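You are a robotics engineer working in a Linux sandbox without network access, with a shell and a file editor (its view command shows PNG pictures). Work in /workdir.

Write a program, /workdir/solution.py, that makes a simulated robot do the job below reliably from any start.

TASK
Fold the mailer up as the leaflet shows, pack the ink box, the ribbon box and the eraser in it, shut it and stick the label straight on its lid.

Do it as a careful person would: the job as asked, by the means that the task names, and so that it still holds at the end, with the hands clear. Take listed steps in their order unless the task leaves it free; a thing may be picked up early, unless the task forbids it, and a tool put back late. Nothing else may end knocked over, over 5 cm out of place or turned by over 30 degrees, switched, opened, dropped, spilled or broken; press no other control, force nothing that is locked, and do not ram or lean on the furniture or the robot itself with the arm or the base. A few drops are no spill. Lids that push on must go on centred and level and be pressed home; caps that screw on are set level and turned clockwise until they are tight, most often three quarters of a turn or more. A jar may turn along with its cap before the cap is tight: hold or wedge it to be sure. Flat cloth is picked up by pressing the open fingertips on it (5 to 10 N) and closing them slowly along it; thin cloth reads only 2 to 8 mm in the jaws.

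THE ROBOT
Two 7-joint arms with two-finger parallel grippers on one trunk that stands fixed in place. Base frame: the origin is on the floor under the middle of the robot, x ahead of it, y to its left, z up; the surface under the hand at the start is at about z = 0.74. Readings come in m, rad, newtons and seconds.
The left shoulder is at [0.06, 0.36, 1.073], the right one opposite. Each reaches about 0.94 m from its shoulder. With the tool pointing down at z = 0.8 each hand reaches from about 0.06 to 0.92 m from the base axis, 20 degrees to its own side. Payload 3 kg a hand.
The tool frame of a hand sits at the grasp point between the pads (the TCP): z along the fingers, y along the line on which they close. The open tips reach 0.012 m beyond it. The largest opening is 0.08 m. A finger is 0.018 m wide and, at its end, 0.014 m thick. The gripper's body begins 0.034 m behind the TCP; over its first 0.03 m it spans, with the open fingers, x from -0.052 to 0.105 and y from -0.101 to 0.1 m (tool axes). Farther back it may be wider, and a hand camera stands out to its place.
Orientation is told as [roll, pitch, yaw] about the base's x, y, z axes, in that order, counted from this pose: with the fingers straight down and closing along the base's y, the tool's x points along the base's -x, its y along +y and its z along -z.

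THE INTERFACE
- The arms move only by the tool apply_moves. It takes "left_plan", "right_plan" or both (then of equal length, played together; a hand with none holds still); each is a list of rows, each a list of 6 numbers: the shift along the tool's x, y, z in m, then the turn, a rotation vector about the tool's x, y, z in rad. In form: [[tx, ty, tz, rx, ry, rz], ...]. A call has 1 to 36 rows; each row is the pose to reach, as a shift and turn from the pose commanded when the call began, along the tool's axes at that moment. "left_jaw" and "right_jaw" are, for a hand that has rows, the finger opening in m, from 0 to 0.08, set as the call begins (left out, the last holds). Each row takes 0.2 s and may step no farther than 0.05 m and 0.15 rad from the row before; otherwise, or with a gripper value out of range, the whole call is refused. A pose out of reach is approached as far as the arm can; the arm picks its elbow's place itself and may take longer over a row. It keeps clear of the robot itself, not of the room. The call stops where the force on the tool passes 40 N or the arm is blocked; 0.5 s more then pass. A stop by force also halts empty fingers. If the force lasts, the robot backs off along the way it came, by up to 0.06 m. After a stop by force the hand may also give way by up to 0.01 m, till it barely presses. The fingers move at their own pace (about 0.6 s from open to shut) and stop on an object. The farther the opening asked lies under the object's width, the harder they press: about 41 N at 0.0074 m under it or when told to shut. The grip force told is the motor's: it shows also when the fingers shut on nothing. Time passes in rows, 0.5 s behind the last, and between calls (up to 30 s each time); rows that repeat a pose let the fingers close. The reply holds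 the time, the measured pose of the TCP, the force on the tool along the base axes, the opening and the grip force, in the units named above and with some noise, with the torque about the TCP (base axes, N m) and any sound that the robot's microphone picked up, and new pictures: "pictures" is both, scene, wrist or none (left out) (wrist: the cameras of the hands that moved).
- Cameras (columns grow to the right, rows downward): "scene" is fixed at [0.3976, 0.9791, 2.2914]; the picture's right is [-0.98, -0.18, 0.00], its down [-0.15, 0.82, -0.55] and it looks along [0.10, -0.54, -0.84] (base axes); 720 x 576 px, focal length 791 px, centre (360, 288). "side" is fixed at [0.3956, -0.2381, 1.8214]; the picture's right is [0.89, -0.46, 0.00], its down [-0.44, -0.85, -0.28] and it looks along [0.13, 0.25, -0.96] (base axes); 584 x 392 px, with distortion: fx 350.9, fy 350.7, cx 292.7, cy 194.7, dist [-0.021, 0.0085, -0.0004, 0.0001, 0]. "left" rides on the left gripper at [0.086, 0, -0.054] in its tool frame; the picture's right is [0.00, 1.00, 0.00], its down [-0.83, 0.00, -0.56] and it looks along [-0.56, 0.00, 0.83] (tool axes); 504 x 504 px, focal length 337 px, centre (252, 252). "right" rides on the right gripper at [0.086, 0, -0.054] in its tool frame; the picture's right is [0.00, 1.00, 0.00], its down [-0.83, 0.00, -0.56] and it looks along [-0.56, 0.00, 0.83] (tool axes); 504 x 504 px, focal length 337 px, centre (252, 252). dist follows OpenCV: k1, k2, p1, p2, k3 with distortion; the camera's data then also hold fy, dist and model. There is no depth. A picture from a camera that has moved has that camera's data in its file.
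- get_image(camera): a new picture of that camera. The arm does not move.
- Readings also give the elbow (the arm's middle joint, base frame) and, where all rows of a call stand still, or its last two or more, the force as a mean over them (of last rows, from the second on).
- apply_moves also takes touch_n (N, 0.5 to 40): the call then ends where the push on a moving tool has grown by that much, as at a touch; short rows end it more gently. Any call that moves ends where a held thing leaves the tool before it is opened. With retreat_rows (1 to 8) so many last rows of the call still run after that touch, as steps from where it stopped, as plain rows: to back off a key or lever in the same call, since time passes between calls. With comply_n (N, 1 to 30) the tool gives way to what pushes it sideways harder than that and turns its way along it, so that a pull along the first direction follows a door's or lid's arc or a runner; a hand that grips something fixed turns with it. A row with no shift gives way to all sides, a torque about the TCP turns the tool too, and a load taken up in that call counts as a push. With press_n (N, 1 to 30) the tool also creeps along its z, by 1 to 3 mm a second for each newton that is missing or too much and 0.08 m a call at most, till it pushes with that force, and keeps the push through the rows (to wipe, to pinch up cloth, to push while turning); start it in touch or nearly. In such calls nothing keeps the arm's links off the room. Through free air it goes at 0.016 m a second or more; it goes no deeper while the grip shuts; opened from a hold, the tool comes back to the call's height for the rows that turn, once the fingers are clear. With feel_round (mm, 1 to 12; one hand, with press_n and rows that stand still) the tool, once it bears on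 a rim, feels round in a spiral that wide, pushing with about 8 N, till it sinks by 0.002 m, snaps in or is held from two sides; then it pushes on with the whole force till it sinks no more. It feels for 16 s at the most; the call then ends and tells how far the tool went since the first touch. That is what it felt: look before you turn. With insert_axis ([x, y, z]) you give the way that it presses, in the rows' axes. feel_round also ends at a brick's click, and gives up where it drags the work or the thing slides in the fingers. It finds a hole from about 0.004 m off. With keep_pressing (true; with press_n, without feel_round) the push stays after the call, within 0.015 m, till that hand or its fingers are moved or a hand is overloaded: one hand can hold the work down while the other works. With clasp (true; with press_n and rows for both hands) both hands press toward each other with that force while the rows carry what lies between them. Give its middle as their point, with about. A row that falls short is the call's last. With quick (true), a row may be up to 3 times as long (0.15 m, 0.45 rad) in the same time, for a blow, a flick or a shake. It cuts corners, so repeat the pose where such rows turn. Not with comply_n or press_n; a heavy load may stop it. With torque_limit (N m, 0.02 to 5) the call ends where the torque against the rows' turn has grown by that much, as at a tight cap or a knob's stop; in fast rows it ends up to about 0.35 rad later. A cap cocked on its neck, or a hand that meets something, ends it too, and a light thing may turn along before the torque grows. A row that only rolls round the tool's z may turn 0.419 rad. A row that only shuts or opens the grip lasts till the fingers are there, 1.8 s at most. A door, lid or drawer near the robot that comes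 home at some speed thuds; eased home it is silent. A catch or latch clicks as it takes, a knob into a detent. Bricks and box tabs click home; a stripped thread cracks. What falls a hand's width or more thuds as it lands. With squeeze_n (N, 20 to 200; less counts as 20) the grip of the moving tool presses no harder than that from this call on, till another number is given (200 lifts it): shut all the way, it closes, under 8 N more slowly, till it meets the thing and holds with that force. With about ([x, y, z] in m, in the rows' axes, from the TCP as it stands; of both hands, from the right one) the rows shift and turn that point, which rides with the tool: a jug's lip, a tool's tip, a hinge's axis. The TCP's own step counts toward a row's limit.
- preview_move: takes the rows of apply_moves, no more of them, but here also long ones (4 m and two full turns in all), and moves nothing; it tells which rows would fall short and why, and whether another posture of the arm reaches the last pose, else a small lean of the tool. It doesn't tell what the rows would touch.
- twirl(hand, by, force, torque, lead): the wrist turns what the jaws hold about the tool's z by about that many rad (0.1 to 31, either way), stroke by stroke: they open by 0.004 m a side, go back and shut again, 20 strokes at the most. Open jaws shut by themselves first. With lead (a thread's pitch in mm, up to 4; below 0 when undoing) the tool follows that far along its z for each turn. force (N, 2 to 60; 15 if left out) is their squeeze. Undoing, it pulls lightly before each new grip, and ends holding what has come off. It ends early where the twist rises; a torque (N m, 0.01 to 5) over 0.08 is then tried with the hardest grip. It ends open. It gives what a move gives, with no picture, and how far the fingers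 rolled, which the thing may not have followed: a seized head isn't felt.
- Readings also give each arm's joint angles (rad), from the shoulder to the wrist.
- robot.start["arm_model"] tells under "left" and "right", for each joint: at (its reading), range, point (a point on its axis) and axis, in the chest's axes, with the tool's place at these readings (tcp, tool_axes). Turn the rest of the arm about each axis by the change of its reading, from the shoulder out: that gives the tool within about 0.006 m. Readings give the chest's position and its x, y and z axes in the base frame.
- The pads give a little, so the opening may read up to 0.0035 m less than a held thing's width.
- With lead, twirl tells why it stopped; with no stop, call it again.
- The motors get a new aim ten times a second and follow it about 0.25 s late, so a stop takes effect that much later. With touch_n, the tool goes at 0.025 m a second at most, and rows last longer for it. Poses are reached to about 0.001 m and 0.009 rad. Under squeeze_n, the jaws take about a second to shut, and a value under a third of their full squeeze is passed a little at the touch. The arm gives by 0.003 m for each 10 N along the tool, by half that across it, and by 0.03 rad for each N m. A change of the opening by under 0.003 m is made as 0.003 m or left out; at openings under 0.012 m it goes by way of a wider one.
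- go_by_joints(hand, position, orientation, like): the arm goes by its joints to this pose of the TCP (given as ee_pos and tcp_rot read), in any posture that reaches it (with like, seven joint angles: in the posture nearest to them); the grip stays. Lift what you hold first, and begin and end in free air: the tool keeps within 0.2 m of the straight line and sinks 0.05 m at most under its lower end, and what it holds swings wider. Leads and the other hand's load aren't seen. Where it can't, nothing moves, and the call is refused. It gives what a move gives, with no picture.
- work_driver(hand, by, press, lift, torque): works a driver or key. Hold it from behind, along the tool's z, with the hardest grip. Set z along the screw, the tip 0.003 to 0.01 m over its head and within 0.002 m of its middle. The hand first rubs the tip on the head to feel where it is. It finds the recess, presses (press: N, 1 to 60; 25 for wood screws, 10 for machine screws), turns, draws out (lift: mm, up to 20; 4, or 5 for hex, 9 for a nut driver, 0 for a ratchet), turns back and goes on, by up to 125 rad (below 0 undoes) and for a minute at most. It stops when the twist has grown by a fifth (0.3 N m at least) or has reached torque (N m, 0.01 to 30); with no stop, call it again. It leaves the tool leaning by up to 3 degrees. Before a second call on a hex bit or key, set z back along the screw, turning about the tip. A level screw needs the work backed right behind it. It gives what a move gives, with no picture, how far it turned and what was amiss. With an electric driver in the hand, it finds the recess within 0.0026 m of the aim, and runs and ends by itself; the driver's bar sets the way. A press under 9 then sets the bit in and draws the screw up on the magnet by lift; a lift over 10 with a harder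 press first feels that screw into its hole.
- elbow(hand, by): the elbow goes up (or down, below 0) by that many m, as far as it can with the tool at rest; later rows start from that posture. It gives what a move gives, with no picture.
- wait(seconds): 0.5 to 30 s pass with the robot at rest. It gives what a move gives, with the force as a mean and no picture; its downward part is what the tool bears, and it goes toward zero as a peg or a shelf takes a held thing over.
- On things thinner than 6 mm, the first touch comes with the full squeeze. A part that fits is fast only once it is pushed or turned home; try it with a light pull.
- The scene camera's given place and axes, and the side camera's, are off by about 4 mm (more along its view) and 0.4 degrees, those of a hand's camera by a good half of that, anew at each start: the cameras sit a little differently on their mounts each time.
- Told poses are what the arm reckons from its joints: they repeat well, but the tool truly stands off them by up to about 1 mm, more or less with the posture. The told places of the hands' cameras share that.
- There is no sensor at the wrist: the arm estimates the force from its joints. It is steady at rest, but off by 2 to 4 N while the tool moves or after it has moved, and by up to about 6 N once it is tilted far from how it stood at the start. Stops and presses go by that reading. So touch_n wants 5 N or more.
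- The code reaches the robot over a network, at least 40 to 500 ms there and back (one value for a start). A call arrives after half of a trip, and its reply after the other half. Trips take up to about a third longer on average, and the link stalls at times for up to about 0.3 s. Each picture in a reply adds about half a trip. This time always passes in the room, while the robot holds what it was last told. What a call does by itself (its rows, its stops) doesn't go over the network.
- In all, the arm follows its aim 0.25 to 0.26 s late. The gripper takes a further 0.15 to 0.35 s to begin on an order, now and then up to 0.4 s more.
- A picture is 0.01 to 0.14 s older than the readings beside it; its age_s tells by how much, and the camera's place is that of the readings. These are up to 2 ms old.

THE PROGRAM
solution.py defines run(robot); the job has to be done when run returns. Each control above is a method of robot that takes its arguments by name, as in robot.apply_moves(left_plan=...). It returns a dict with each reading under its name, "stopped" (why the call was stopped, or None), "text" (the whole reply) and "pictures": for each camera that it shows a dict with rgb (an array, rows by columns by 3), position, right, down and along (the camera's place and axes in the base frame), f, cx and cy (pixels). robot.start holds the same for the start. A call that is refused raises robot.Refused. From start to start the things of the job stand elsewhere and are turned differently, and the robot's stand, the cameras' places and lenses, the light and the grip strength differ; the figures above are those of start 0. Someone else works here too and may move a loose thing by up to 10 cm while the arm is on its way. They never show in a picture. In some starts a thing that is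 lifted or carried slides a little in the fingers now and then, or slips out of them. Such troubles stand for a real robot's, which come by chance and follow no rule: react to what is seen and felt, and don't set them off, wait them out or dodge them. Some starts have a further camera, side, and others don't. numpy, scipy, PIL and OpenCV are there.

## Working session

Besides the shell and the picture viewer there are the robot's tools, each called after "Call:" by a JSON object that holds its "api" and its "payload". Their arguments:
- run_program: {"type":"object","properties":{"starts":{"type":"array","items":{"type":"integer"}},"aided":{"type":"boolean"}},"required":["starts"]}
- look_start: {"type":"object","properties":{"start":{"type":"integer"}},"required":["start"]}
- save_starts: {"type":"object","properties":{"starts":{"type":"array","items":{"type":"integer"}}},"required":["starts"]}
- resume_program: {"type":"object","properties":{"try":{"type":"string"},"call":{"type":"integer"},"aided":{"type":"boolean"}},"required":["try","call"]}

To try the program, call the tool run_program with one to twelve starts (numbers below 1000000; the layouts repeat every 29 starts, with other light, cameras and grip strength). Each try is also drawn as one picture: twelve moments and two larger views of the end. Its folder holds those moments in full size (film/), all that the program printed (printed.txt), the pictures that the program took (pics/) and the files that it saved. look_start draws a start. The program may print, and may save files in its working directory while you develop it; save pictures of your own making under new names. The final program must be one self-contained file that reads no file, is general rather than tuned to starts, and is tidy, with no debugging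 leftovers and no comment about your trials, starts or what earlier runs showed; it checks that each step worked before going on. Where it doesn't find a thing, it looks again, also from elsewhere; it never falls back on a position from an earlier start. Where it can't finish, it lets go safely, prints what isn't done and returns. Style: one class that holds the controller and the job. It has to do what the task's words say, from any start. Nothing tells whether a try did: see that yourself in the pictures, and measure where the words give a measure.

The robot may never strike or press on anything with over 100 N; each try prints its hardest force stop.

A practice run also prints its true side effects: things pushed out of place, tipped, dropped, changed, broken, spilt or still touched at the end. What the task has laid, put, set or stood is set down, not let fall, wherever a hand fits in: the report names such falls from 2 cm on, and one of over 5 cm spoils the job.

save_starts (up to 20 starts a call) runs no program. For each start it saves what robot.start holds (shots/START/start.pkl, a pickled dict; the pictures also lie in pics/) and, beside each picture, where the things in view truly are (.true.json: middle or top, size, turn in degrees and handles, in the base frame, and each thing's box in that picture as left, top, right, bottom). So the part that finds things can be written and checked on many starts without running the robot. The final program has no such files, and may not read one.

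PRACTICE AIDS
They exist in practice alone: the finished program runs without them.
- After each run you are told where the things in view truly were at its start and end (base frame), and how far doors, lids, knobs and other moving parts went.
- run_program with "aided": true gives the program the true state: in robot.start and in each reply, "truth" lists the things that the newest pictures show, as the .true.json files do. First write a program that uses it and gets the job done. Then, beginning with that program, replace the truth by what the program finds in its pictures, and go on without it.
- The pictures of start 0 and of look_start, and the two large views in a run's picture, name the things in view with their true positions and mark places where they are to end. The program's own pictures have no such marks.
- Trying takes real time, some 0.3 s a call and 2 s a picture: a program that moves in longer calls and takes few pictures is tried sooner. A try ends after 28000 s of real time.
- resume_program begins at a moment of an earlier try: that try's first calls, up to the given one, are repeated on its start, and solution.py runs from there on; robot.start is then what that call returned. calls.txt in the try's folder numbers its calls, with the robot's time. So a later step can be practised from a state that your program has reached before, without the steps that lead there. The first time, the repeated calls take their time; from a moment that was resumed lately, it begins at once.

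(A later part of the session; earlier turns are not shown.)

View /workdir/tmp/a.png

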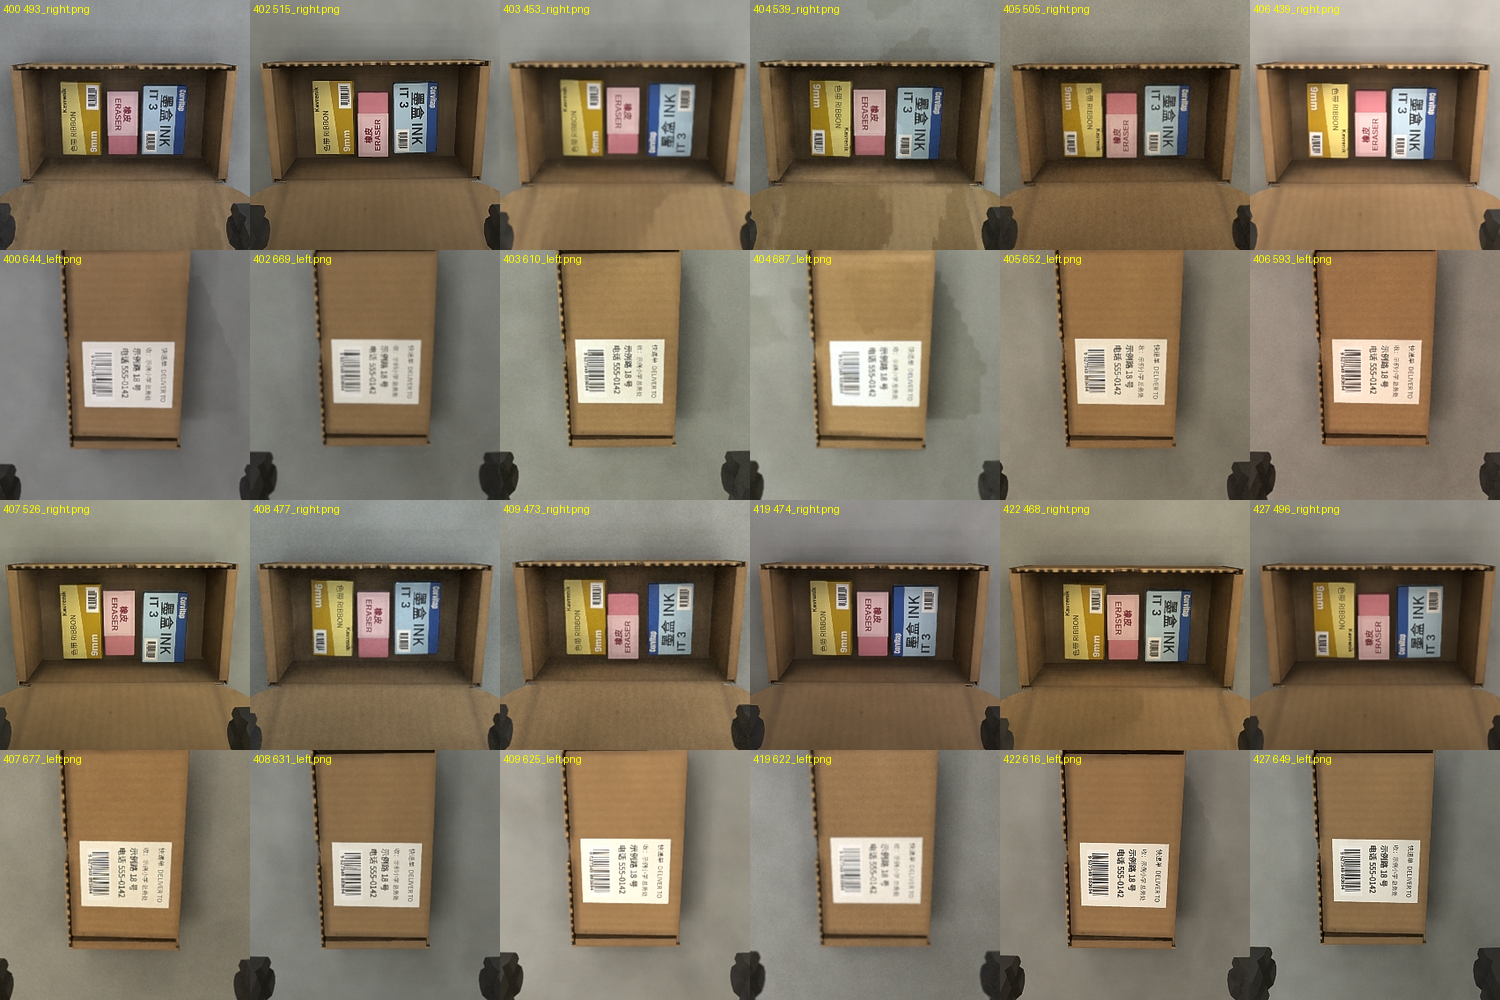

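Call:
{"api": "run_program", "payload": {"starts": [410,411,412,442,414,415,416,417,418,420,421,423]}}

```text
start 410: the program ran to its end; ended at 1330 s after 613 calls; force stops 2, the hardest at 40 N; side effects: none; picture: runs/166_start410/film.png
truly, at the start (base frame, m): mailer middle [0.413, -0.049, 0.741], turned 19.0 degrees; ink box middle [0.361, 0.313, 0.749], turned -81.0 degrees; mailer inside top [0.412, -0.045, 0.743], turned 19.0 degrees; ribbon box middle [0.539, 0.192, 0.748], turned 159.0 degrees; eraser middle [0.341, -0.247, 0.748], turned -28.0 degrees; label middle [0.38, -0.369, 0.799], turned -82.0 degrees; label feeder middle [0.417, -0.364, 0.775], turned -82.0 degrees; mailer front wall middle [0.44, -0.124, 0.741], turned to 0.0 degrees (shut 90.0, open 0.0); mailer left front ear middle [0.333, -0.16, 0.741], turned to -0.0 degrees (shut 90.0, open 0.0); mailer right front ear middle [0.545, -0.086, 0.741], turned to -0.0 degrees (shut 90.0, open 0.0); mailer left outer wall middle [0.298, -0.089, 0.741], turned to -0.0 degrees (shut 90.0, open 0.0); mailer left wall top middle [0.268, -0.1, 0.741], turned to -0.0 degrees (shut 90.0, open 0.0); mailer right lid wing middle [0.458, 0.135, 0.741], turned to 0.0 degrees (shut 90.0, open 0.0); mailer left inner wall middle [0.239, -0.11, 0.741], turned to -0.0 degrees (shut 90.0, open 0.0); mailer right outer wall middle [0.529, -0.009, 0.741], turned to -0.0 degrees (shut 90.0, open 0.0); mailer right back ear middle [0.494, 0.062, 0.741], turned to 0.0 degrees (shut 90.0, open 0.0)
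truly, at the end (base frame, m): mailer middle [0.373, 0.197, 0.741], turned -88.0 degrees; ink box middle [0.481, 0.477, 0.749], turned -81.0 degrees; mailer inside top [0.377, 0.197, 0.743], turned -88.0 degrees; ribbon box middle [0.573, 0.41, 0.748], turned 158.0 degrees; eraser middle [0.54, -0.269, 0.748], turned -21.0 degrees; label middle [0.38, -0.369, 0.799], turned -82.0 degrees; mailer left front ear middle [0.339, 0.291, 0.769], turned to 76.1 degrees (shut 90.0, open 0.0); mailer right inner wall middle [0.377, 0.06, 0.787], turned to 92.8 degrees (shut 90.0, open 0.0); mailer front wall middle [0.32, 0.195, 0.77], turned to 87.8 degrees (shut 90.0, open 0.0); mailer left outer wall middle [0.369, 0.319, 0.742], turned to 0.2 degrees (shut 90.0, open 0.0); mailer right front ear middle [0.345, 0.107, 0.769], turned to 92.8 degrees (shut 90.0, open 0.0); mailer right wall top middle [0.377, 0.047, 0.763], turned to 11.5 degrees (shut 90.0, open 0.0); mailer right back ear middle [0.423, 0.105, 0.776], turned to 81.2 degrees (shut 90.0, open 0.0); mailer left back ear middle [0.417, 0.293, 0.776], turned to 78.0 degrees (shut 90.0, open 0.0); mailer right outer wall middle [0.376, 0.076, 0.751], turned to 19.8 degrees (shut 90.0, open 0.0); mailer left wall top middle [0.368, 0.35, 0.742], turned to -0.2 degrees (shut 90.0, open 0.0)
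truly, parts that move: mailer front wall turns from 90 (shut) to 0 (open) degrees: 0 at the start, 0 to 151.2 on the way, 87.8 at the end; mailer left front ear turns from 90 (shut) to 0 (open) degrees: -0 at the start, -35.3 to 145.9 on the way, 76.1 at the end; mailer right front ear turns from 90 (shut) to 0 (open) degrees: -0 at the start, -35.3 to 170.6 on the way, 92.8 at the end; mailer left outer wall turns from 90 (shut) to 0 (open) degrees: -0 at the start, -0 to 0.9 on the way, 0.2 at the end; mailer left wall top turns from 90 (shut) to 0 (open) degrees: -0 at the start, -0.4 to 0.1 on the way, -0.2 at the end; mailer right lid wing turns from 90 (shut) to 0 (open) degrees: 0 at the start, 0 to 0 on the way, -0 at the end; mailer left inner wall turns from 90 (shut) to 0 (open) degrees: -0 at the start, -0 to 0.5 on the way, 0.2 at the end; mailer right outer wall turns from 90 (shut) to 0 (open) degrees: -0 at the start, -0.2 to 70.4 on the way, 19.8 at the end
trouble: a pose is out of reach
trouble: a pose is out of reach
trouble: a pose is out of reach
trouble: a pose is out of reach
trouble: a pose is out of reach
trouble: a pose is out of reach
trouble: a pose is out of reach
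trouble: a pose is out of reach
trouble: a pose is out of reach
trouble: a pose is out of reach
trouble: a pose is out of reach
trouble: a pose is out of reach
trouble: a pose is out of reach
not done: roll sides, pack items, shut lid, stick label

start 411: the program ran to its end; ended at 1173 s after 557 calls; force stops 0; side effects: none; picture: runs/166_start411/film.png
truly, at the start (base frame, m): mailer middle [0.343, 0.099, 0.741], turned -89.0 degrees; ink box middle [0.6, 0.305, 0.749], turned 147.0 degrees; mailer inside top [0.347, 0.099, 0.743], turned -89.0 degrees; ribbon box middle [0.447, 0.388, 0.748], turned -24.0 degrees; eraser middle [0.38, -0.286, 0.748], turned -8.0 degrees; label middle [0.559, -0.169, 0.799], turned -73.0 degrees; label feeder middle [0.595, -0.158, 0.775], turned -73.0 degrees; mailer right lid wing middle [0.503, -0.001, 0.741], turned to 0.0 degrees (shut 90.0, open 0.0); mailer left lid wing middle [0.501, 0.204, 0.741], turned to 0.0 degrees (shut 90.0, open 0.0); mailer left back ear middle [0.42, 0.213, 0.741], turned to 0.0 degrees (shut 90.0, open 0.0); mailer right back ear middle [0.423, -0.012, 0.741], turned to 0.0 degrees (shut 90.0, open 0.0); mailer left inner wall middle [0.341, 0.284, 0.741], turned to -0.0 degrees (shut 90.0, open 0.0); leaflet middle [0.782, 0.029, 0.873], turned -88.0 degrees; mailer left wall top middle [0.341, 0.253, 0.741], turned to -0.0 degrees (shut 90.0, open 0.0); mailer right inner wall middle [0.345, -0.085, 0.741], turned to -0.0 degrees (shut 90.0, open 0.0); mailer left outer wall middle [0.342, 0.221, 0.741], turned to -0.0 degrees (shut 90.0, open 0.0)
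truly, at the end (base frame, m): mailer middle [0.393, 0.168, 0.741], turned -85.0 degrees; ink box middle [0.394, 0.209, 0.752], turned -175.0 degrees; mailer inside top [0.397, 0.168, 0.743], turned -85.0 degrees; ribbon box middle [0.4, 0.126, 0.751], turned 4.0 degrees; eraser middle [0.401, 0.165, 0.751], turned 5.0 degrees; label middle [0.395, 0.147, 0.798], turned -86.0 degrees; label feeder middle [0.595, -0.157, 0.775], turned -73.0 degrees; mailer left wall top middle [0.386, 0.258, 0.799], turned to 88.4 degrees (shut 90.0, open 0.0); mailer left back ear middle [0.414, 0.26, 0.768], turned to 89.4 degrees (shut 90.0, open 0.0); mailer left outer wall middle [0.385, 0.261, 0.77], turned to 89.5 degrees (shut 90.0, open 0.0); mailer left inner wall middle [0.386, 0.254, 0.771], turned to 90.9 degrees (shut 90.0, open 0.0); mailer left lid wing middle [0.388, 0.245, 0.776], turned to 103.3 degrees (shut 90.0, open 0.0); mailer left front ear middle [0.356, 0.255, 0.769], turned to 89.4 degrees (shut 90.0, open 0.0)
truly, parts that move: mailer right lid wing turns from 90 (shut) to 0 (open) degrees: 0 at the start, -0.3 to 172 on the way, 91.4 at the end; mailer left lid wing turns from 90 (shut) to 0 (open) degrees: 0 at the start, 0 to 172 on the way, 103.3 at the end; mailer left back ear turns from 90 (shut) to 0 (open) degrees: 0 at the start, 0 to 147.9 on the way, 89.4 at the end; mailer right back ear turns from 90 (shut) to 0 (open) degrees: 0 at the start, 0 to 146.8 on the way, 89.4 at the end; mailer left inner wall turns from 90 (shut) to 0 (open) degrees: -0 at the start, -0 to 154.5 on the way, 90.9 at the end; mailer left wall top turns from 90 (shut) to 0 (open) degrees: -0 at the start, -0.4 to 90.7 on the way, 88.4 at the end; mailer right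 inner wall turns from 90 (shut) to 0 (open) degrees: -0 at the start, -0.1 to 154.5 on the way, 92.8 at the end; mailer left outer wall turns from 90 (shut) to 0 (open) degrees: -0 at the start, -0 to 90.5 on the way, 89.5 at the end
done

start 412: the program ran to its end; ended at 1166 s after 567 calls; force stops 0; side effects: none; picture: runs/166_start412/film.png
truly, at the start (base frame, m): mailer middle [0.475, -0.048, 0.741], turned -80.0 degrees; ink box middle [0.675, 0.277, 0.749], turned 176.0 degrees; mailer inside top [0.479, -0.047, 0.743], turned -80.0 degrees; ribbon box middle [0.636, 0.173, 0.748], turned -150.0 degrees; eraser middle [0.39, -0.411, 0.748], turned -149.0 degrees; label middle [0.484, -0.345, 0.799], turned -122.0 degrees; label feeder middle [0.515, -0.365, 0.775], turned -122.0 degrees; mailer right inner wall middle [0.509, -0.229, 0.741], turned to -0.0 degrees (shut 90.0, open 0.0); mailer right wall top middle [0.503, -0.199, 0.741], turned to -0.0 degrees (shut 90.0, open 0.0); mailer right front ear middle [0.418, -0.172, 0.741], turned to -0.0 degrees (shut 90.0, open 0.0); mailer right outer wall middle [0.497, -0.168, 0.741], turned to -0.0 degrees (shut 90.0, open 0.0); mailer right back ear middle [0.573, -0.144, 0.741], turned to 0.0 degrees (shut 90.0, open 0.0); mailer front wall middle [0.397, -0.062, 0.741], turned to 0.0 degrees (shut 90.0, open 0.0); mailer left back ear middle [0.532, 0.077, 0.741], turned to 0.0 degrees (shut 90.0, open 0.0); mailer left lid wing middle [0.613, 0.082, 0.741], turned to 0.0 degrees (shut 90.0, open 0.0); mailer right lid wing middle [0.65, -0.12, 0.741], turned to 0.0 degrees (shut 90.0, open 0.0)
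truly, at the end (base frame, m): mailer middle [0.491, 0.158, 0.741], turned -88.0 degrees; ink box middle [0.493, 0.198, 0.752], turned -177.0 degrees; mailer inside top [0.495, 0.158, 0.743], turned -88.0 degrees; ribbon box middle [0.495, 0.115, 0.751], turned -178.0 degrees; eraser middle [0.499, 0.154, 0.751], turned -178.0 degrees; label middle [0.492, 0.138, 0.798], turned -87.0 degrees; label feeder middle [0.515, -0.365, 0.775], turned -122.0 degrees; mailer left wall top middle [0.488, 0.248, 0.799], turned to 88.6 degrees (shut 90.0, open 0.0); mailer left outer wall middle [0.488, 0.252, 0.77], turned to 89.5 degrees (shut 90.0, open 0.0); mailer left inner wall middle [0.488, 0.245, 0.771], turned to 90.6 degrees (shut 90.0, open 0.0); mailer left front ear middle [0.458, 0.247, 0.769], turned to 89.4 degrees (shut 90.0, open 0.0); mailer left back ear middle [0.516, 0.249, 0.768], turned to 89.4 degrees (shut 90.0, open 0.0); mailer left lid wing middle [0.489, 0.236, 0.776], turned to 103.3 degrees (shut 90.0, open 0.0)
truly, parts that move: mailer right inner wall turns from 90 (shut) to 0 (open) degrees: -0 at the start, -0.1 to 154.6 on the way, 92.5 at the end; mailer right wall top turns from 90 (shut) to 0 (open) degrees: -0 at the start, -1.4 to 89.7 on the way, 86.8 at the end; mailer right front ear turns from 90 (shut) to 0 (open) degrees: -0 at the start, -30 to 146.2 on the way, 89.4 at the end; mailer right outer wall turns from 90 (shut) to 0 (open) degrees: -0 at the start, -0 to 90.5 on the way, 89.5 at the end; mailer right back ear turns from 90 (shut) to 0 (open) degrees: 0 at the start, 0 to 143.2 on the way, 89.4 at the end; mailer front wall turns from 90 (shut) to 0 (open) degrees: 0 at the start, 0 to 149.8 on the way, 89.3 at the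 end; mailer left back ear turns from 90 (shut) to 0 (open) degrees: 0 at the start, 0 to 147.5 on the way, 89.4 at the end; mailer left lid wing turns from 90 (shut) to 0 (open) degrees: 0 at the start, 0 to 172 on the way, 103.3 at the end
done

start 442: the program ran to its end; ended at 1381 s after 572 calls; force stops 1, the hardest at 40 N; side effects: none; picture: runs/166_start442/film.png
truly, at the start (base frame, m): mailer middle [0.363, 0.064, 0.741], turned -100.0 degrees; ink box middle [0.329, 0.321, 0.749], turned 30.0 degrees; mailer inside top [0.366, 0.064, 0.743], turned -100.0 degrees; ribbon box middle [0.566, 0.289, 0.748], turned -138.0 degrees; eraser middle [0.325, -0.27, 0.748], turned 105.0 degrees; label middle [0.449, -0.319, 0.799], turned -118.0 degrees; label feeder middle [0.482, -0.337, 0.775], turned -118.0 degrees; mailer right lid wing middle [0.501, -0.064, 0.741], turned to 0.0 degrees (shut 90.0, open 0.0); mailer right back ear middle [0.42, -0.06, 0.741], turned to 0.0 degrees (shut 90.0, open 0.0); mailer right inner wall middle [0.33, -0.118, 0.741], turned to -0.0 degrees (shut 90.0, open 0.0); mailer right wall top middle [0.336, -0.087, 0.741], turned to -0.0 degrees (shut 90.0, open 0.0); mailer left back ear middle [0.46, 0.161, 0.741], turned to 0.0 degrees (shut 90.0, open 0.0); mailer left lid wing middle [0.537, 0.138, 0.741], turned to 0.0 degrees (shut 90.0, open 0.0); mailer right outer wall middle [0.341, -0.056, 0.741], turned to -0.0 degrees (shut 90.0, open 0.0); mailer left wall top middle [0.389, 0.216, 0.741], turned to -0.0 degrees (shut 90.0, open 0.0); mailer left inner wall middle [0.395, 0.246, 0.741], turned to -0.0 degrees (shut 90.0, open 0.0)
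truly, at the end (base frame, m): mailer middle [0.395, 0.037, 0.741], turned -85.0 degrees; ink box middle [0.398, 0.077, 0.752], turned 4.0 degrees; mailer inside top [0.399, 0.037, 0.743], turned -85.0 degrees; ribbon box middle [0.402, -0.004, 0.751], turned -175.0 degrees; eraser middle [0.401, 0.037, 0.751], turned 4.0 degrees; label middle [0.396, 0.017, 0.798], turned -85.0 degrees; label feeder middle [0.482, -0.336, 0.775], turned -118.0 degrees; mailer left wall top middle [0.388, 0.127, 0.799], turned to 87.8 degrees (shut 90.0, open 0.0); mailer left back ear middle [0.416, 0.129, 0.768], turned to 89.4 degrees (shut 90.0, open 0.0); mailer left outer wall middle [0.388, 0.13, 0.77], turned to 89.5 degrees (shut 90.0, open 0.0); mailer left inner wall middle [0.388, 0.123, 0.771], turned to 91.4 degrees (shut 90.0, open 0.0); mailer left lid wing middle [0.39, 0.114, 0.776], turned to 103.2 degrees (shut 90.0, open 0.0); mailer right wall top middle [0.403, -0.053, 0.799], turned to 87.4 degrees (shut 90.0, open 0.0); mailer left front ear middle [0.359, 0.124, 0.769], turned to 89.4 degrees (shut 90.0, open 0.0); mailer right outer wall middle [0.403, -0.056, 0.77], turned to 89.5 degrees (shut 90.0, open 0.0); mailer right back ear middle [0.431, -0.051, 0.768], turned to 89.4 degrees (shut 90.0, open 0.0)
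truly, parts that move: mailer right lid wing turns from 90 (shut) to 0 (open) degrees: 0 at the start, -0.2 to 172 on the way, 92.5 at the end; mailer right back ear turns from 90 (shut) to 0 (open) degrees: 0 at the start, 0 to 146.5 on the way, 89.4 at the end; mailer right inner wall turns from 90 (shut) to 0 (open) degrees: -0 at the start, -0.1 to 154.5 on the way, 91.9 at the end; mailer right wall top turns from 90 (shut) to 0 (open) degrees: -0 at the start, -1.6 to 90.4 on the way, 87.4 at the end; mailer left back ear turns from 90 (shut) to 0 (open) degrees: 0 at the start, 0 to 149.2 on the way, 89.4 at the end; mailer left lid wing turns from 90 (shut) to 0 (open) degrees: 0 at the start, -0.3 to 172 on the way, 103.2 at the end; mailer right outer wall turns from 90 (shut) to 0 (open) degrees: -0 at the start, -0 to 90.5 on the way, 89.5 at the end; mailer left wall top turns from 90 (shut) to 0 (open) degrees: -0 at the start, -0.4 to 90.4 on the way, 87.8 at the end
done

start 414: the program ran to its end; ended at 1257 s after 586 calls; force stops 1, the hardest at 40 N; side effects: none; picture: runs/166_start414/film.png
truly, at the start (base frame, m): mailer middle [0.5, -0.031, 0.741], turned 10.0 degrees; ink box middle [0.366, 0.261, 0.749], turned -153.0 degrees; mailer inside top [0.499, -0.027, 0.743], turned 10.0 degrees; ribbon box middle [0.604, 0.253, 0.748], turned 99.0 degrees; eraser middle [0.397, -0.195, 0.748], turned -88.0 degrees; label middle [0.631, -0.239, 0.799], turned -61.0 degrees; label feeder middle [0.664, -0.221, 0.775], turned -61.0 degrees; mailer front wall middle [0.513, -0.109, 0.741], turned to 0.0 degrees (shut 90.0, open 0.0); mailer tuck flap middle [0.459, 0.199, 0.741], turned to -0.0 degrees (shut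 90.0, open 0.0); mailer right lid wing middle [0.573, 0.144, 0.741], turned to 0.0 degrees (shut 90.0, open 0.0); mailer lid middle [0.472, 0.125, 0.741], turned to -0.0 degrees (shut 90.0, open 0.0); mailer right front ear middle [0.624, -0.089, 0.741], turned to -0.0 degrees (shut 90.0, open 0.0); mailer left front ear middle [0.402, -0.128, 0.741], turned to -0.0 degrees (shut 90.0, open 0.0); mailer back wall middle [0.486, 0.048, 0.741], turned to -0.0 degrees (shut 90.0, open 0.0); mailer right back ear middle [0.597, 0.066, 0.741], turned to 0.0 degrees (shut 90.0, open 0.0); mailer left lid wing middle [0.371, 0.108, 0.741], turned to 0.0 degrees (shut 90.0, open 0.0)
truly, at the end (base frame, m): mailer middle [0.469, 0.11, 0.741], turned -85.0 degrees; ink box middle [0.469, 0.152, 0.752], turned -175.0 degrees; mailer inside top [0.473, 0.111, 0.743], turned -85.0 degrees; ribbon box middle [0.473, 0.067, 0.751], turned -176.0 degrees; eraser middle [0.476, 0.105, 0.751], turned -175.0 degrees; label middle [0.472, 0.089, 0.798], turned -85.0 degrees; label feeder middle [0.664, -0.221, 0.775], turned -61.0 degrees; mailer left wall top middle [0.461, 0.2, 0.799], turned to 87.5 degrees (shut 90.0, open 0.0); mailer left outer wall middle [0.461, 0.203, 0.77], turned to 89.5 degrees (shut 90.0, open 0.0); mailer left back ear middle [0.489, 0.202, 0.768], turned to 89.4 degrees (shut 90.0, open 0.0); mailer left inner wall middle [0.461, 0.196, 0.771], turned to 91.8 degrees (shut 90.0, open 0.0); mailer left front ear middle [0.432, 0.197, 0.769], turned to 89.4 degrees (shut 90.0, open 0.0); mailer left lid wing middle [0.463, 0.187, 0.776], turned to 103.3 degrees (shut 90.0, open 0.0)
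truly, parts that move: mailer front wall turns from 90 (shut) to 0 (open) degrees: 0 at the start, 0 to 152 on the way, 89.3 at the end; mailer tuck flap turns from 90 (shut) to 0 (open) degrees: -0 at the start, -2.6 to 113.2 on the way, 88 at the end; mailer right lid wing turns from 90 (shut) to 0 (open) degrees: 0 at the start, 0 to 172 on the way, 92.8 at the end; mailer lid turns from 90 (shut) to 0 (open) degrees: -0 at the start, -57.5 to 91.5 on the way, 91.5 at the end; mailer right front ear turns from 90 (shut) to 0 (open) degrees: -0 at the start, -37.9 to 144.6 on the way, 89.4 at the end; mailer left front ear turns from 90 (shut) to 0 (open) degrees: -0 at the start, -37.9 to 146.7 on the way, 89.4 at the end; mailer back wall turns from 90 (shut) to 0 (open) degrees: -0 at the start, -0 to 91.3 on the way, 91.2 at the end; mailer right back ear turns from 90 (shut) to 0 (open) degrees: 0 at the start, -1.1 to 145.8 on the way, 89.4 at the end
done

start 415: the program ran to its end; ended at 1293 s after 573 calls; force stops 0; side effects: none; picture: runs/166_start415/film.png
truly, at the start (base frame, m): mailer middle [0.421, 0.105, 0.741], turned -119.0 degrees; ink box middle [0.37, 0.336, 0.749], turned -69.0 degrees; mailer inside top [0.424, 0.103, 0.743], turned -119.0 degrees; ribbon box middle [0.674, 0.222, 0.748], turned 102.0 degrees; eraser middle [0.395, -0.314, 0.748], turned -136.0 degrees; label middle [0.545, -0.303, 0.799], turned -92.0 degrees; mailer left inner wall middle [0.511, 0.266, 0.741], turned to -0.0 degrees (shut 90.0, open 0.0); mailer left wall top middle [0.496, 0.239, 0.741], turned to -0.0 degrees (shut 90.0, open 0.0); mailer left outer wall middle [0.48, 0.212, 0.741], turned to -0.0 degrees (shut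 90.0, open 0.0); mailer left back ear middle [0.544, 0.165, 0.741], turned to 0.0 degrees (shut 90.0, open 0.0); label feeder middle [0.583, -0.304, 0.775], turned -92.0 degrees; mailer left lid wing middle [0.609, 0.117, 0.741], turned to 0.0 degrees (shut 90.0, open 0.0); mailer left front ear middle [0.407, 0.242, 0.741], turned to -0.0 degrees (shut 90.0, open 0.0); mailer right lid wing middle [0.509, -0.062, 0.741], turned to 0.0 degrees (shut 90.0, open 0.0); mailer tuck flap middle [0.624, -0.009, 0.741], turned to -0.0 degrees (shut 90.0, open 0.0); mailer back wall middle [0.491, 0.066, 0.741], turned to -0.0 degrees (shut 90.0, open 0.0)
truly, at the end (base frame, m): mailer middle [0.479, 0.077, 0.741], turned -85.0 degrees; ink box middle [0.477, 0.121, 0.752], turned 7.0 degrees; mailer inside top [0.483, 0.077, 0.743], turned -85.0 degrees; ribbon box middle [0.486, 0.036, 0.751], turned -176.0 degrees; eraser middle [0.489, 0.075, 0.751], turned -175.0 degrees; label middle [0.48, 0.057, 0.798], turned -85.0 degrees; label feeder middle [0.583, -0.304, 0.775], turned -93.0 degrees; mailer left wall top middle [0.471, 0.167, 0.799], turned to 87.8 degrees (shut 90.0, open 0.0); mailer left outer wall middle [0.471, 0.17, 0.77], turned to 89.5 degrees (shut 90.0, open 0.0); mailer left back ear middle [0.5, 0.169, 0.768], turned to 89.4 degrees (shut 90.0, open 0.0); mailer left inner wall middle [0.472, 0.163, 0.771], turned to 91.4 degrees (shut 90.0, open 0.0); mailer left front ear middle [0.442, 0.164, 0.769], turned to 89.4 degrees (shut 90.0, open 0.0); mailer left lid wing middle [0.473, 0.154, 0.776], turned to 103.2 degrees (shut 90.0, open 0.0); mailer right wall top middle [0.487, -0.013, 0.799], turned to 86.9 degrees (shut 90.0, open 0.0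)
truly, parts that move: mailer left inner wall turns from 90 (shut) to 0 (open) degrees: -0 at the start, -0 to 154.5 on the way, 91.4 at the end; mailer left wall top turns from 90 (shut) to 0 (open) degrees: -0 at the start, -0.5 to 90.8 on the way, 87.8 at the end; mailer left outer wall turns from 90 (shut) to 0 (open) degrees: -0 at the start, -0 to 90.5 on the way, 89.5 at the end; mailer left back ear turns from 90 (shut) to 0 (open) degrees: 0 at the start, -0.8 to 146.6 on the way, 89.4 at the end; mailer left lid wing turns from 90 (shut) to 0 (open) degrees: 0 at the start, 0 to 172 on the way, 103.2 at the end; mailer left front ear turns from 90 (shut) to 0 (open) degrees: -0 at the start, -35.3 to 143.9 on the way, 89.4 at the end; mailer right lid wing turns from 90 (shut) to 0 (open) degrees: 0 at the start, -0.5 to 172 on the way, 92.7 at the end; mailer tuck flap turns from 90 (shut) to 0 (open) degrees: -0 at the start, -2.6 to 113 on the way, 88 at the end
trouble: the ink box was not caught
done

start 416: the program ran to its end; ended at 1332 s after 654 calls; force stops 0; side effects: none; picture: runs/166_start416/film.png
truly, at the start (base frame, m): mailer middle [0.545, 0.076, 0.741], turned 171.0 degrees; ink box middle [0.402, 0.272, 0.749], turned -20.0 degrees; mailer inside top [0.544, 0.072, 0.743], turned 171.0 degrees; ribbon box middle [0.539, 0.277, 0.748], turned -94.0 degrees; eraser middle [0.421, -0.369, 0.748], turned 63.0 degrees; label middle [0.693, -0.199, 0.799], turned -120.0 degrees; mailer tuck flap middle [0.507, -0.154, 0.741], turned to -0.0 degrees (shut 90.0, open 0.0); mailer lid middle [0.519, -0.081, 0.741], turned to -0.0 degrees (shut 90.0, open 0.0); mailer front wall middle [0.558, 0.155,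 0.741], turned to 0.0 degrees (shut 90.0, open 0.0); mailer right lid wing middle [0.418, -0.064, 0.741], turned to 0.0 degrees (shut 90.0, open 0.0); mailer right front ear middle [0.447, 0.172, 0.741], turned to -0.0 degrees (shut 90.0, open 0.0); mailer left lid wing middle [0.62, -0.098, 0.741], turned to 0.0 degrees (shut 90.0, open 0.0); mailer left front ear middle [0.668, 0.135, 0.741], turned to -0.0 degrees (shut 90.0, open 0.0); mailer back wall middle [0.532, -0.003, 0.741], turned to -0.0 degrees (shut 90.0, open 0.0); label feeder middle [0.726, -0.218, 0.775], turned -120.0 degrees; mailer right back ear middle [0.421, 0.017, 0.741], turned to 0.0 degrees (shut 90.0, open 0.0)
truly, at the end (base frame, m): mailer middle [0.5, 0.105, 0.741], turned -85.0 degrees; ink box middle [0.5, 0.146, 0.752], turned 5.0 degrees; eraser middle [0.508, 0.102, 0.751], turned 6.0 degrees; label middle [0.504, 0.083, 0.798], turned -84.0 degrees; mailer left wall top middle [0.491, 0.195, 0.799], turned to 87.5 degrees (shut 90.0, open 0.0); mailer left outer wall middle [0.491, 0.198, 0.77], turned to 89.5 degrees (shut 90.0, open 0.0); mailer left back ear middle [0.519, 0.197, 0.768], turned to 89.4 degrees (shut 90.0, open 0.0); mailer left inner wall middle [0.491, 0.191, 0.771], turned to 91.8 degrees (shut 90.0, open 0.0); mailer left front ear middle [0.462, 0.192, 0.769], turned to 89.4 degrees (shut 90.0, open 0.0); mailer left lid wing middle [0.493, 0.182, 0.776], turned to 103.2 degrees (shut 90.0, open 0.0); label feeder middle [0.725, -0.217, 0.775], turned -120.0 degrees
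truly, parts that move: mailer tuck flap turns from 90 (shut) to 0 (open) degrees: -0 at the start, -2.6 to 111.4 on the way, 88 at the end; mailer lid turns from 90 (shut) to 0 (open) degrees: -0 at the start, -57.8 to 91.5 on the way, 91.5 at the end; mailer front wall turns from 90 (shut) to 0 (open) degrees: 0 at the start, 0 to 150.7 on the way, 89.3 at the end; mailer right lid wing turns from 90 (shut) to 0 (open) degrees: 0 at the start, 0 to 172 on the way, 91.4 at the end; mailer right front ear turns from 90 (shut) to 0 (open) degrees: -0 at the start, -33.2 to 147.3 on the way, 89.4 at the end; mailer left lid wing turns from 90 (shut) to 0 (open) degrees: 0 at the start, 0 to 172 on the way, 103.2 at the end; mailer left front ear turns from 90 (shut) to 0 (open) degrees: -0 at the start, -33.2 to 149.2 on the way, 89.4 at the end; mailer back wall turns from 90 (shut) to 0 (open) degrees: -0 at the start, -0 to 91.3 on the way, 91.2 at the end
trouble: the eraser has slipped out
done

start 417: the program ran to its end; ended at 1614 s after 701 calls; force stops 0; side effects: none; picture: runs/166_start417/film.png
truly, at the start (base frame, m): mailer middle [0.528, -0.016, 0.741], turned 81.0 degrees; ink box middle [0.431, 0.269, 0.749], turned -32.0 degrees; mailer inside top [0.524, -0.016, 0.743], turned 81.0 degrees; ribbon box middle [0.548, 0.263, 0.748], turned -162.0 degrees; eraser middle [0.477, -0.301, 0.748], turned -165.0 degrees; label middle [0.698, -0.284, 0.799], turned -116.0 degrees; mailer right inner wall middle [0.558, 0.166, 0.741], turned to -0.0 degrees (shut 90.0, open 0.0); mailer right wall top middle [0.553, 0.136, 0.741], turned to -0.0 degrees (shut 90.0, open 0.0); mailer right back ear middle [0.469, 0.107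, 0.741], turned to 0.0 degrees (shut 90.0, open 0.0); mailer right outer wall middle [0.548, 0.104, 0.741], turned to -0.0 degrees (shut 90.0, open 0.0); label feeder middle [0.732, -0.301, 0.775], turned -116.0 degrees; mailer right lid wing middle [0.388, 0.111, 0.741], turned to 0.0 degrees (shut 90.0, open 0.0); mailer right front ear middle [0.624, 0.082, 0.741], turned to -0.0 degrees (shut 90.0, open 0.0); mailer back wall middle [0.449, -0.003, 0.741], turned to -0.0 degrees (shut 90.0, open 0.0); mailer left front ear middle [0.587, -0.14, 0.741], turned to -0.0 degrees (shut 90.0, open 0.0); mailer left inner wall middle [0.498, -0.199, 0.741], turned to -0.0 degrees (shut 90.0, open 0.0)
truly, at the end (base frame, m): mailer middle [0.521, 0.033, 0.741], turned -78.0 degrees; ink box middle [0.52, 0.074, 0.752], turned 11.0 degrees; mailer inside top [0.525, 0.034, 0.743], turned -78.0 degrees; ribbon box middle [0.531, -0.009, 0.751], turned -169.0 degrees; eraser middle [0.528, 0.031, 0.751], turned -168.0 degrees; label middle [0.528, 0.012, 0.798], turned -78.0 degrees; mailer left wall top middle [0.503, 0.121, 0.799], turned to 86.3 degrees (shut 90.0, open 0.0); label feeder middle [0.732, -0.301, 0.775], turned -116.0 degrees; mailer left outer wall middle [0.502, 0.125, 0.77], turned to 89.5 degrees (shut 90.0, open 0.0); mailer left back ear middle [0.531, 0.127, 0.768], turned to 89.4 degrees (shut 90.0, open 0.0); mailer left inner wall middle [0.504, 0.118, 0.771], turned to 93.0 degrees (shut 90.0, open 0.0); mailer left front ear middle [0.474, 0.115, 0.769], turned to 89.4 degrees (shut 90.0, open 0.0); mailer left lid wing middle [0.507, 0.109, 0.776], turned to 103.2 degrees (shut 90.0, open 0.0); mailer right wall top middle [0.54, -0.055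, 0.798], turned to 91.9 degrees (shut 90.0, open 0.0); mailer right front ear middle [0.511, -0.061, 0.769], turned to 89.4 degrees (shut 90.0, open 0.0); mailer right outer wall middle [0.54, -0.059, 0.77], turned to 89.5 degrees (shut 90.0, open 0.0)
truly, parts that move: mailer right inner wall turns from 90 (shut) to 0 (open) degrees: -0 at the start, -0.1 to 154.4 on the way, 87.4 at the end; mailer right wall top turns from 90 (shut) to 0 (open) degrees: -0 at the start, -0.6 to 93.9 on the way, 91.9 at the end; mailer right back ear turns from 90 (shut) to 0 (open) degrees: 0 at the start, 0 to 148.4 on the way, 89.4 at the end; mailer right outer wall turns from 90 (shut) to 0 (open) degrees: -0 at the start, -0 to 90.5 on the way, 89.5 at the end; mailer right lid wing turns from 90 (shut) to 0 (open) degrees: 0 at the start, -0.4 to 172 on the way, 99.4 at the end; mailer right front ear turns from 90 (shut) to 0 (open) degrees: -0 at the start, -44.2 to 145.8 on the way, 89.4 at the end; mailer back wall turns from 90 (shut) to 0 (open) degrees: -0 at the start, -0 to 91.2 on the way, 91.2 at the end; mailer left front ear turns from 90 (shut) to 0 (open) degrees: -0 at the start, -44.2 to 150.1 on the way, 89.4 at the end
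trouble: nothing was felt where the card should be
done

start 418: the program ran to its end; ended at 1288 s after 599 calls; force stops 0; side effects: none; picture: runs/166_start418/film.png
truly, at the start (base frame, m): mailer middle [0.553, 0.06, 0.741], turned 76.0 degrees; ink box middle [0.443, 0.409, 0.749], turned 161.0 degrees; mailer inside top [0.549, 0.061, 0.743], turned 76.0 degrees; ribbon box middle [0.489, 0.311, 0.748], turned -142.0 degrees; eraser middle [0.404, -0.229, 0.748], turned -19.0 degrees; label middle [0.5, -0.293, 0.799], turned -63.0 degrees; label feeder middle [0.533, -0.276, 0.775], turned -63.0 degrees; mailer right inner wall middle [0.597, 0.239, 0.741], turned to -0.0 degrees (shut 90.0, open 0.0); mailer left front ear middle [0.602, -0.068, 0.741], turned to -0.0 degrees (shut 90.0, open 0.0); mailer left inner wall middle [0.508, -0.119, 0.741], turned to -0.0 degrees (shut 90.0, open 0.0); mailer right wall top middle [0.59, 0.209, 0.741], turned to -0.0 degrees (shut 90.0, open 0.0); mailer left wall top middle [0.516, -0.089, 0.741], turned to -0.0 degrees (shut 90.0, open 0.0); mailer right outer wall middle [0.582, 0.178, 0.741], turned to -0.0 degrees (shut 90.0, open 0.0); mailer left outer wall middle [0.523, -0.058, 0.741], turned to -0.0 degrees (shut 90.0, open 0.0); mailer right back ear middle [0.504, 0.188, 0.741], turned to 0.0 degrees (shut 90.0, open 0.0); mailer right front ear middle [0.656, 0.15, 0.741], turned to -0.0 degrees (shut 90.0, open 0.0)
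truly, at the end (base frame, m): mailer middle [0.478, 0.103, 0.741], turned -85.0 degrees; ink box middle [0.479, 0.143, 0.752], turned -176.0 degrees; mailer inside top [0.482, 0.103, 0.743], turned -85.0 degrees; ribbon box middle [0.482, 0.061, 0.751], turned -176.0 degrees; eraser middle [0.488, 0.101, 0.751], turned 5.0 degrees; label middle [0.48, 0.084, 0.798], turned -86.0 degrees; label feeder middle [0.533, -0.276, 0.775], turned -63.0 degrees; mailer left wall top middle [0.471, 0.193, 0.799], turned to 87.6 degrees (shut 90.0, open 0.0); mailer left outer wall middle [0.471, 0.196, 0.77], turned to 89.5 degrees (shut 90.0, open 0.0); mailer left back ear middle [0.499, 0.195, 0.768], turned to 89.4 degrees (shut 90.0, open 0.0); mailer left inner wall middle [0.471, 0.189, 0.771], turned to 91.7 degrees (shut 90.0, open 0.0); mailer left front ear middle [0.442, 0.19, 0.769], turned to 89.4 degrees (shut 90.0, open 0.0); mailer left lid wing middle [0.473, 0.18, 0.776], turned to 103.3 degrees (shut 90.0, open 0.0)
truly, parts that move: mailer right inner wall turns from 90 (shut) to 0 (open) degrees: -0 at the start, -0.1 to 154.5 on the way, 93 at the end; mailer left front ear turns from 90 (shut) to 0 (open) degrees: -0 at the start, -34.6 to 144 on the way, 89.4 at the end; mailer left inner wall turns from 90 (shut) to 0 (open) degrees: -0 at the start, -0 to 154.6 on the way, 91.7 at the end; mailer right wall top turns from 90 (shut) to 0 (open) degrees: -0 at the start, -1.4 to 89.7 on the way, 86.3 at the end; mailer left wall top turns from 90 (shut) to 0 (open) degrees: -0 at the start, -1.6 to 89.8 on the way, 87.6 at the end; mailer right outer wall turns from 90 (shut) to 0 (open) degrees: -0 at the start, -0.5 to 90.5 on the way, 89.5 at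 the end; mailer left outer wall turns from 90 (shut) to 0 (open) degrees: -0 at the start, -0 to 90.5 on the way, 89.5 at the end; mailer right back ear turns from 90 (shut) to 0 (open) degrees: 0 at the start, 0 to 146.5 on the way, 89.4 at the end
done

start 420: the program ran to its end; ended at 1168 s after 577 calls; force stops 0; side effects: none; picture: runs/166_start420/film.png
truly, at the start (base frame, m): mailer middle [0.488, 0.113, 0.741], turned 155.0 degrees; ink box middle [0.525, 0.386, 0.749], turned -8.0 degrees; mailer inside top [0.486, 0.109, 0.743], turned 155.0 degrees; ribbon box middle [0.374, 0.342, 0.748], turned 57.0 degrees; eraser middle [0.431, -0.217, 0.748], turned 18.0 degrees; label middle [0.549, -0.191, 0.799], turned -124.0 degrees; label feeder middle [0.58, -0.212, 0.775], turned -124.0 degrees; mailer right front ear middle [0.419, 0.232, 0.741], turned to -0.0 degrees (shut 90.0, open 0.0); mailer front wall middle [0.521, 0.185, 0.741], turned to 0.0 degrees (shut 90.0, open 0.0); mailer right outer wall middle [0.377, 0.165, 0.741], turned to -0.0 degrees (shut 90.0, open 0.0); mailer left lid wing middle [0.513, -0.074, 0.741], turned to 0.0 degrees (shut 90.0, open 0.0); mailer right wall top middle [0.348, 0.178, 0.741], turned to -0.0 degrees (shut 90.0, open 0.0); mailer left front ear middle [0.623, 0.137, 0.741], turned to -0.0 degrees (shut 90.0, open 0.0); mailer right inner wall middle [0.32, 0.191, 0.741], turned to -0.0 degrees (shut 90.0, open 0.0); mailer left back ear middle [0.556, -0.006, 0.741], turned to 0.0 degrees (shut 90.0, open 0.0); leaflet middle [0.853, -0.007, 0.873], turned -92.0 degrees
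truly, at the end (base frame, m): mailer middle [0.455, 0.158, 0.741], turned -87.0 degrees; ink box middle [0.459, 0.198, 0.752], turned 2.0 degrees; mailer inside top [0.459, 0.158, 0.743], turned -87.0 degrees; ribbon box middle [0.461, 0.114, 0.751], turned -179.0 degrees; eraser middle [0.462, 0.153, 0.751], turned 3.0 degrees; label middle [0.458, 0.137, 0.798], turned -86.0 degrees; label feeder middle [0.58, -0.212, 0.775], turned -124.0 degrees; mailer left wall top middle [0.45, 0.248, 0.799], turned to 87.7 degrees (shut 90.0, open 0.0); mailer left outer wall middle [0.45, 0.251, 0.77], turned to 89.5 degrees (shut 90.0, open 0.0); mailer left back ear middle [0.479, 0.249, 0.768], turned to 89.4 degrees (shut 90.0, open 0.0); mailer left inner wall middle [0.45, 0.244, 0.771], turned to 91.6 degrees (shut 90.0, open 0.0); mailer left lid wing middle [0.452, 0.235, 0.776], turned to 103.2 degrees (shut 90.0, open 0.0); mailer left front ear middle [0.421, 0.246, 0.769], turned to 89.4 degrees (shut 90.0, open 0.0)
truly, parts that move: mailer right front ear turns from 90 (shut) to 0 (open) degrees: -0 at the start, -43.7 to 145.7 on the way, 89.4 at the end; mailer front wall turns from 90 (shut) to 0 (open) degrees: 0 at the start, 0 to 153.5 on the way, 89.3 at the end; mailer right outer wall turns from 90 (shut) to 0 (open) degrees: -0 at the start, -0.1 to 90.5 on the way, 89.5 at the end; mailer left lid wing turns from 90 (shut) to 0 (open) degrees: 0 at the start, 0 to 172 on the way, 103.2 at the end; mailer right wall top turns from 90 (shut) to 0 (open) degrees: -0 at the start, -1.5 to 89.6 on the way, 86.9 at the end; mailer left front ear turns from 90 (shut) to 0 (open) degrees: -0 at the start, -43.7 to 148.7 on the way, 89.4 at the end; mailer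 right inner wall turns from 90 (shut) to 0 (open) degrees: -0 at the start, -0.1 to 154.5 on the way, 92.3 at the end; mailer left back ear turns from 90 (shut) to 0 (open) degrees: 0 at the start, -1.3 to 147.3 on the way, 89.4 at the end
done

start 421: the program ran to its end; ended at 1191 s after 576 calls; force stops 0; side effects: none; picture: runs/166_start421/film.png
truly, at the start (base frame, m): mailer middle [0.635, -0.078, 0.741], turned -13.0 degrees; ink box middle [0.465, 0.262, 0.749], turned 158.0 degrees; mailer inside top [0.636, -0.074, 0.743], turned -13.0 degrees; ribbon box middle [0.469, 0.087, 0.748], turned -119.0 degrees; eraser middle [0.552, -0.285, 0.748], turned 77.0 degrees; label middle [0.681, -0.296, 0.799], turned -111.0 degrees; mailer left lid wing middle [0.57, 0.1, 0.741], turned to 0.0 degrees (shut 90.0, open 0.0); mailer tuck flap middle [0.687, 0.15, 0.741], turned to -0.0 degrees (shut 90.0, open 0.0); mailer left back ear middle [0.543, 0.024, 0.741], turned to 0.0 degrees (shut 90.0, open 0.0); mailer lid middle [0.67, 0.077, 0.741], turned to -0.0 degrees (shut 90.0, open 0.0); mailer back wall middle [0.653, 0.001, 0.741], turned to -0.0 degrees (shut 90.0, open 0.0); mailer left outer wall middle [0.516, -0.05, 0.741], turned to -0.0 degrees (shut 90.0, open 0.0); mailer left wall top middle [0.485, -0.043, 0.741], turned to -0.0 degrees (shut 90.0, open 0.0); mailer left inner wall middle [0.455, -0.036, 0.741], turned to -0.0 degrees (shut 90.0, open 0.0); mailer left front ear middle [0.507, -0.129, 0.741], turned to -0.0 degrees (shut 90.0, open 0.0); mailer right lid wing middle [0.77, 0.054, 0.741], turned to 0.0 degrees (shut 90.0, open 0.0)
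truly, at the end (base frame, m): mailer middle [0.504, 0.033, 0.741], turned -87.0 degrees; ink box middle [0.506, 0.073, 0.752], turned -177.0 degrees; mailer inside top [0.508, 0.033, 0.743], turned -87.0 degrees; ribbon box middle [0.507, -0.01, 0.751], turned 1.0 degrees; eraser middle [0.51, 0.032, 0.751], turned 3.0 degrees; label middle [0.508, 0.013, 0.798], turned -87.0 degrees; label feeder middle [0.716, -0.309, 0.775], turned -111.0 degrees; mailer left wall top middle [0.5, 0.123, 0.799], turned to 86.9 degrees (shut 90.0, open 0.0); mailer left outer wall middle [0.5, 0.127, 0.77], turned to 89.5 degrees (shut 90.0, open 0.0); mailer left front ear middle [0.471, 0.122, 0.769], turned to 89.4 degrees (shut 90.0, open 0.0); mailer left inner wall middle [0.5, 0.12, 0.771], turned to 92.3 degrees (shut 90.0, open 0.0); mailer left back ear middle [0.529, 0.125, 0.768], turned to 89.4 degrees (shut 90.0, open 0.0); mailer left lid wing middle [0.502, 0.11, 0.776], turned to 103.2 degrees (shut 90.0, open 0.0); mailer right wall top middle [0.509, -0.057, 0.799], turned to 87.0 degrees (shut 90.0, open 0.0); mailer right outer wall middle [0.509, -0.06, 0.77], turned to 89.5 degrees (shut 90.0, open 0.0); mailer right front ear middle [0.48, -0.058, 0.769], turned to 89.4 degrees (shut 90.0, open 0.0)
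truly, parts that move: mailer left lid wing turns from 90 (shut) to 0 (open) degrees: 0 at the start, -0.1 to 172 on the way, 103.2 at the end; mailer tuck flap turns from 90 (shut) to 0 (open) degrees: -0 at the start, -2.6 to 113.3 on the way, 88 at the end; mailer left back ear turns from 90 (shut) to 0 (open) degrees: 0 at the start, 0 to 147 on the way, 89.4 at the end; mailer lid turns from 90 (shut) to 0 (open) degrees: -0 at the start, -58.3 to 91.5 on the way, 91.5 at the end; mailer back wall turns from 90 (shut) to 0 (open) degrees: -0 at the start, -0 to 91.3 on the way, 91.2 at the end; mailer left outer wall turns from 90 (shut) to 0 (open) degrees: -0 at the start, -0.1 to 90.5 on the way, 89.5 at the end; mailer left wall top turns from 90 (shut) to 0 (open) degrees: -0 at the start, -1.7 to 89.3 on the way, 86.9 at the end; mailer left inner wall turns from 90 (shut) to 0 (open) degrees: -0 at the start, -0 to 154.5 on the way, 92.3 at the end
done

start 423: the program ran to its end; ended at 1128 s after 539 calls; force stops 0; side effects: none; picture: runs/166_start423/film.png
truly, at the start (base frame, m): mailer middle [0.514, 0.064, 0.741], turned -177.0 degrees; ink box middle [0.388, 0.25, 0.749], turned 12.0 degrees; mailer inside top [0.514, 0.06, 0.743], turned -177.0 degrees; ribbon box middle [0.536, 0.371, 0.748], turned 109.0 degrees; eraser middle [0.383, -0.298, 0.748], turned 40.0 degrees; label middle [0.53, -0.31, 0.799], turned -90.0 degrees; label feeder middle [0.567, -0.31, 0.775], turned -90.0 degrees; mailer tuck flap middle [0.527, -0.169, 0.741], turned to -0.0 degrees (shut 90.0, open 0.0); mailer front wall middle [0.51, 0.144, 0.741], turned to 0.0 degrees (shut 90.0, open 0.0); mailer left front ear middle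 [0.622, 0.148, 0.741], turned to -0.0 degrees (shut 90.0, open 0.0); mailer lid middle [0.523, -0.094, 0.741], turned to -0.0 degrees (shut 90.0, open 0.0); mailer right lid wing middle [0.42, -0.1, 0.741], turned to 0.0 degrees (shut 90.0, open 0.0); mailer right front ear middle [0.398, 0.136, 0.741], turned to -0.0 degrees (shut 90.0, open 0.0); mailer left lid wing middle [0.625, -0.089, 0.741], turned to 0.0 degrees (shut 90.0, open 0.0); mailer left outer wall middle [0.636, 0.07, 0.741], turned to -0.0 degrees (shut 90.0, open 0.0); mailer left wall top middle [0.668, 0.072, 0.741], turned to -0.0 degrees (shut 90.0, open 0.0)
truly, at the end (base frame, m): mailer middle [0.484, 0.069, 0.741], turned -87.0 degrees; ink box middle [0.488, 0.111, 0.752], turned 4.0 degrees; mailer inside top [0.488, 0.07, 0.743], turned -87.0 degrees; eraser middle [0.491, 0.065, 0.751], turned 3.0 degrees; label middle [0.486, 0.049, 0.798], turned -87.0 degrees; label feeder middle [0.568, -0.31, 0.775], turned -90.0 degrees; mailer left wall top middle [0.479, 0.159, 0.799], turned to 87.6 degrees (shut 90.0, open 0.0); mailer left outer wall middle [0.479, 0.163, 0.77], turned to 89.5 degrees (shut 90.0, open 0.0); mailer left back ear middle [0.508, 0.161, 0.768], turned to 89.4 degrees (shut 90.0, open 0.0); mailer left inner wall middle [0.479, 0.156, 0.771], turned to 91.7 degrees (shut 90.0, open 0.0); mailer left front ear middle [0.45, 0.158, 0.769], turned to 89.4 degrees (shut 90.0, open 0.0); mailer left lid wing middle [0.481, 0.147, 0.776], turned to 103.2 degrees (shut 90.0, open 0.0); mailer right wall top middle [0.489, -0.021, 0.799], turned to 86.9 degrees (shut 90.0, open 0.0)
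truly, parts that move: mailer tuck flap turns from 90 (shut) to 0 (open) degrees: -0 at the start, -2.6 to 112.8 on the way, 88 at the end; mailer front wall turns from 90 (shut) to 0 (open) degrees: 0 at the start, 0 to 150.7 on the way, 89.3 at the end; mailer left front ear turns from 90 (shut) to 0 (open) degrees: -0 at the start, -33.5 to 146.3 on the way, 89.4 at the end; mailer lid turns from 90 (shut) to 0 (open) degrees: -0 at the start, -58 to 91.5 on the way, 91.5 at the end; mailer right lid wing turns from 90 (shut) to 0 (open) degrees: 0 at the start, -0.1 to 172 on the way, 90.5 at the end; mailer right front ear turns from 90 (shut) to 0 (open) degrees: -0 at the start, -33.5 to 145.1 on the way, 89.4 at the end; mailer left lid wing turns from 90 (shut) to 0 (open) degrees: 0 at the start, 0 to 172 on the way, 103.2 at the end; mailer left outer wall turns from 90 (shut) to 0 (open) degrees: -0 at the start, -0.1 to 90.5 on the way, 89.5 at the end
done
```

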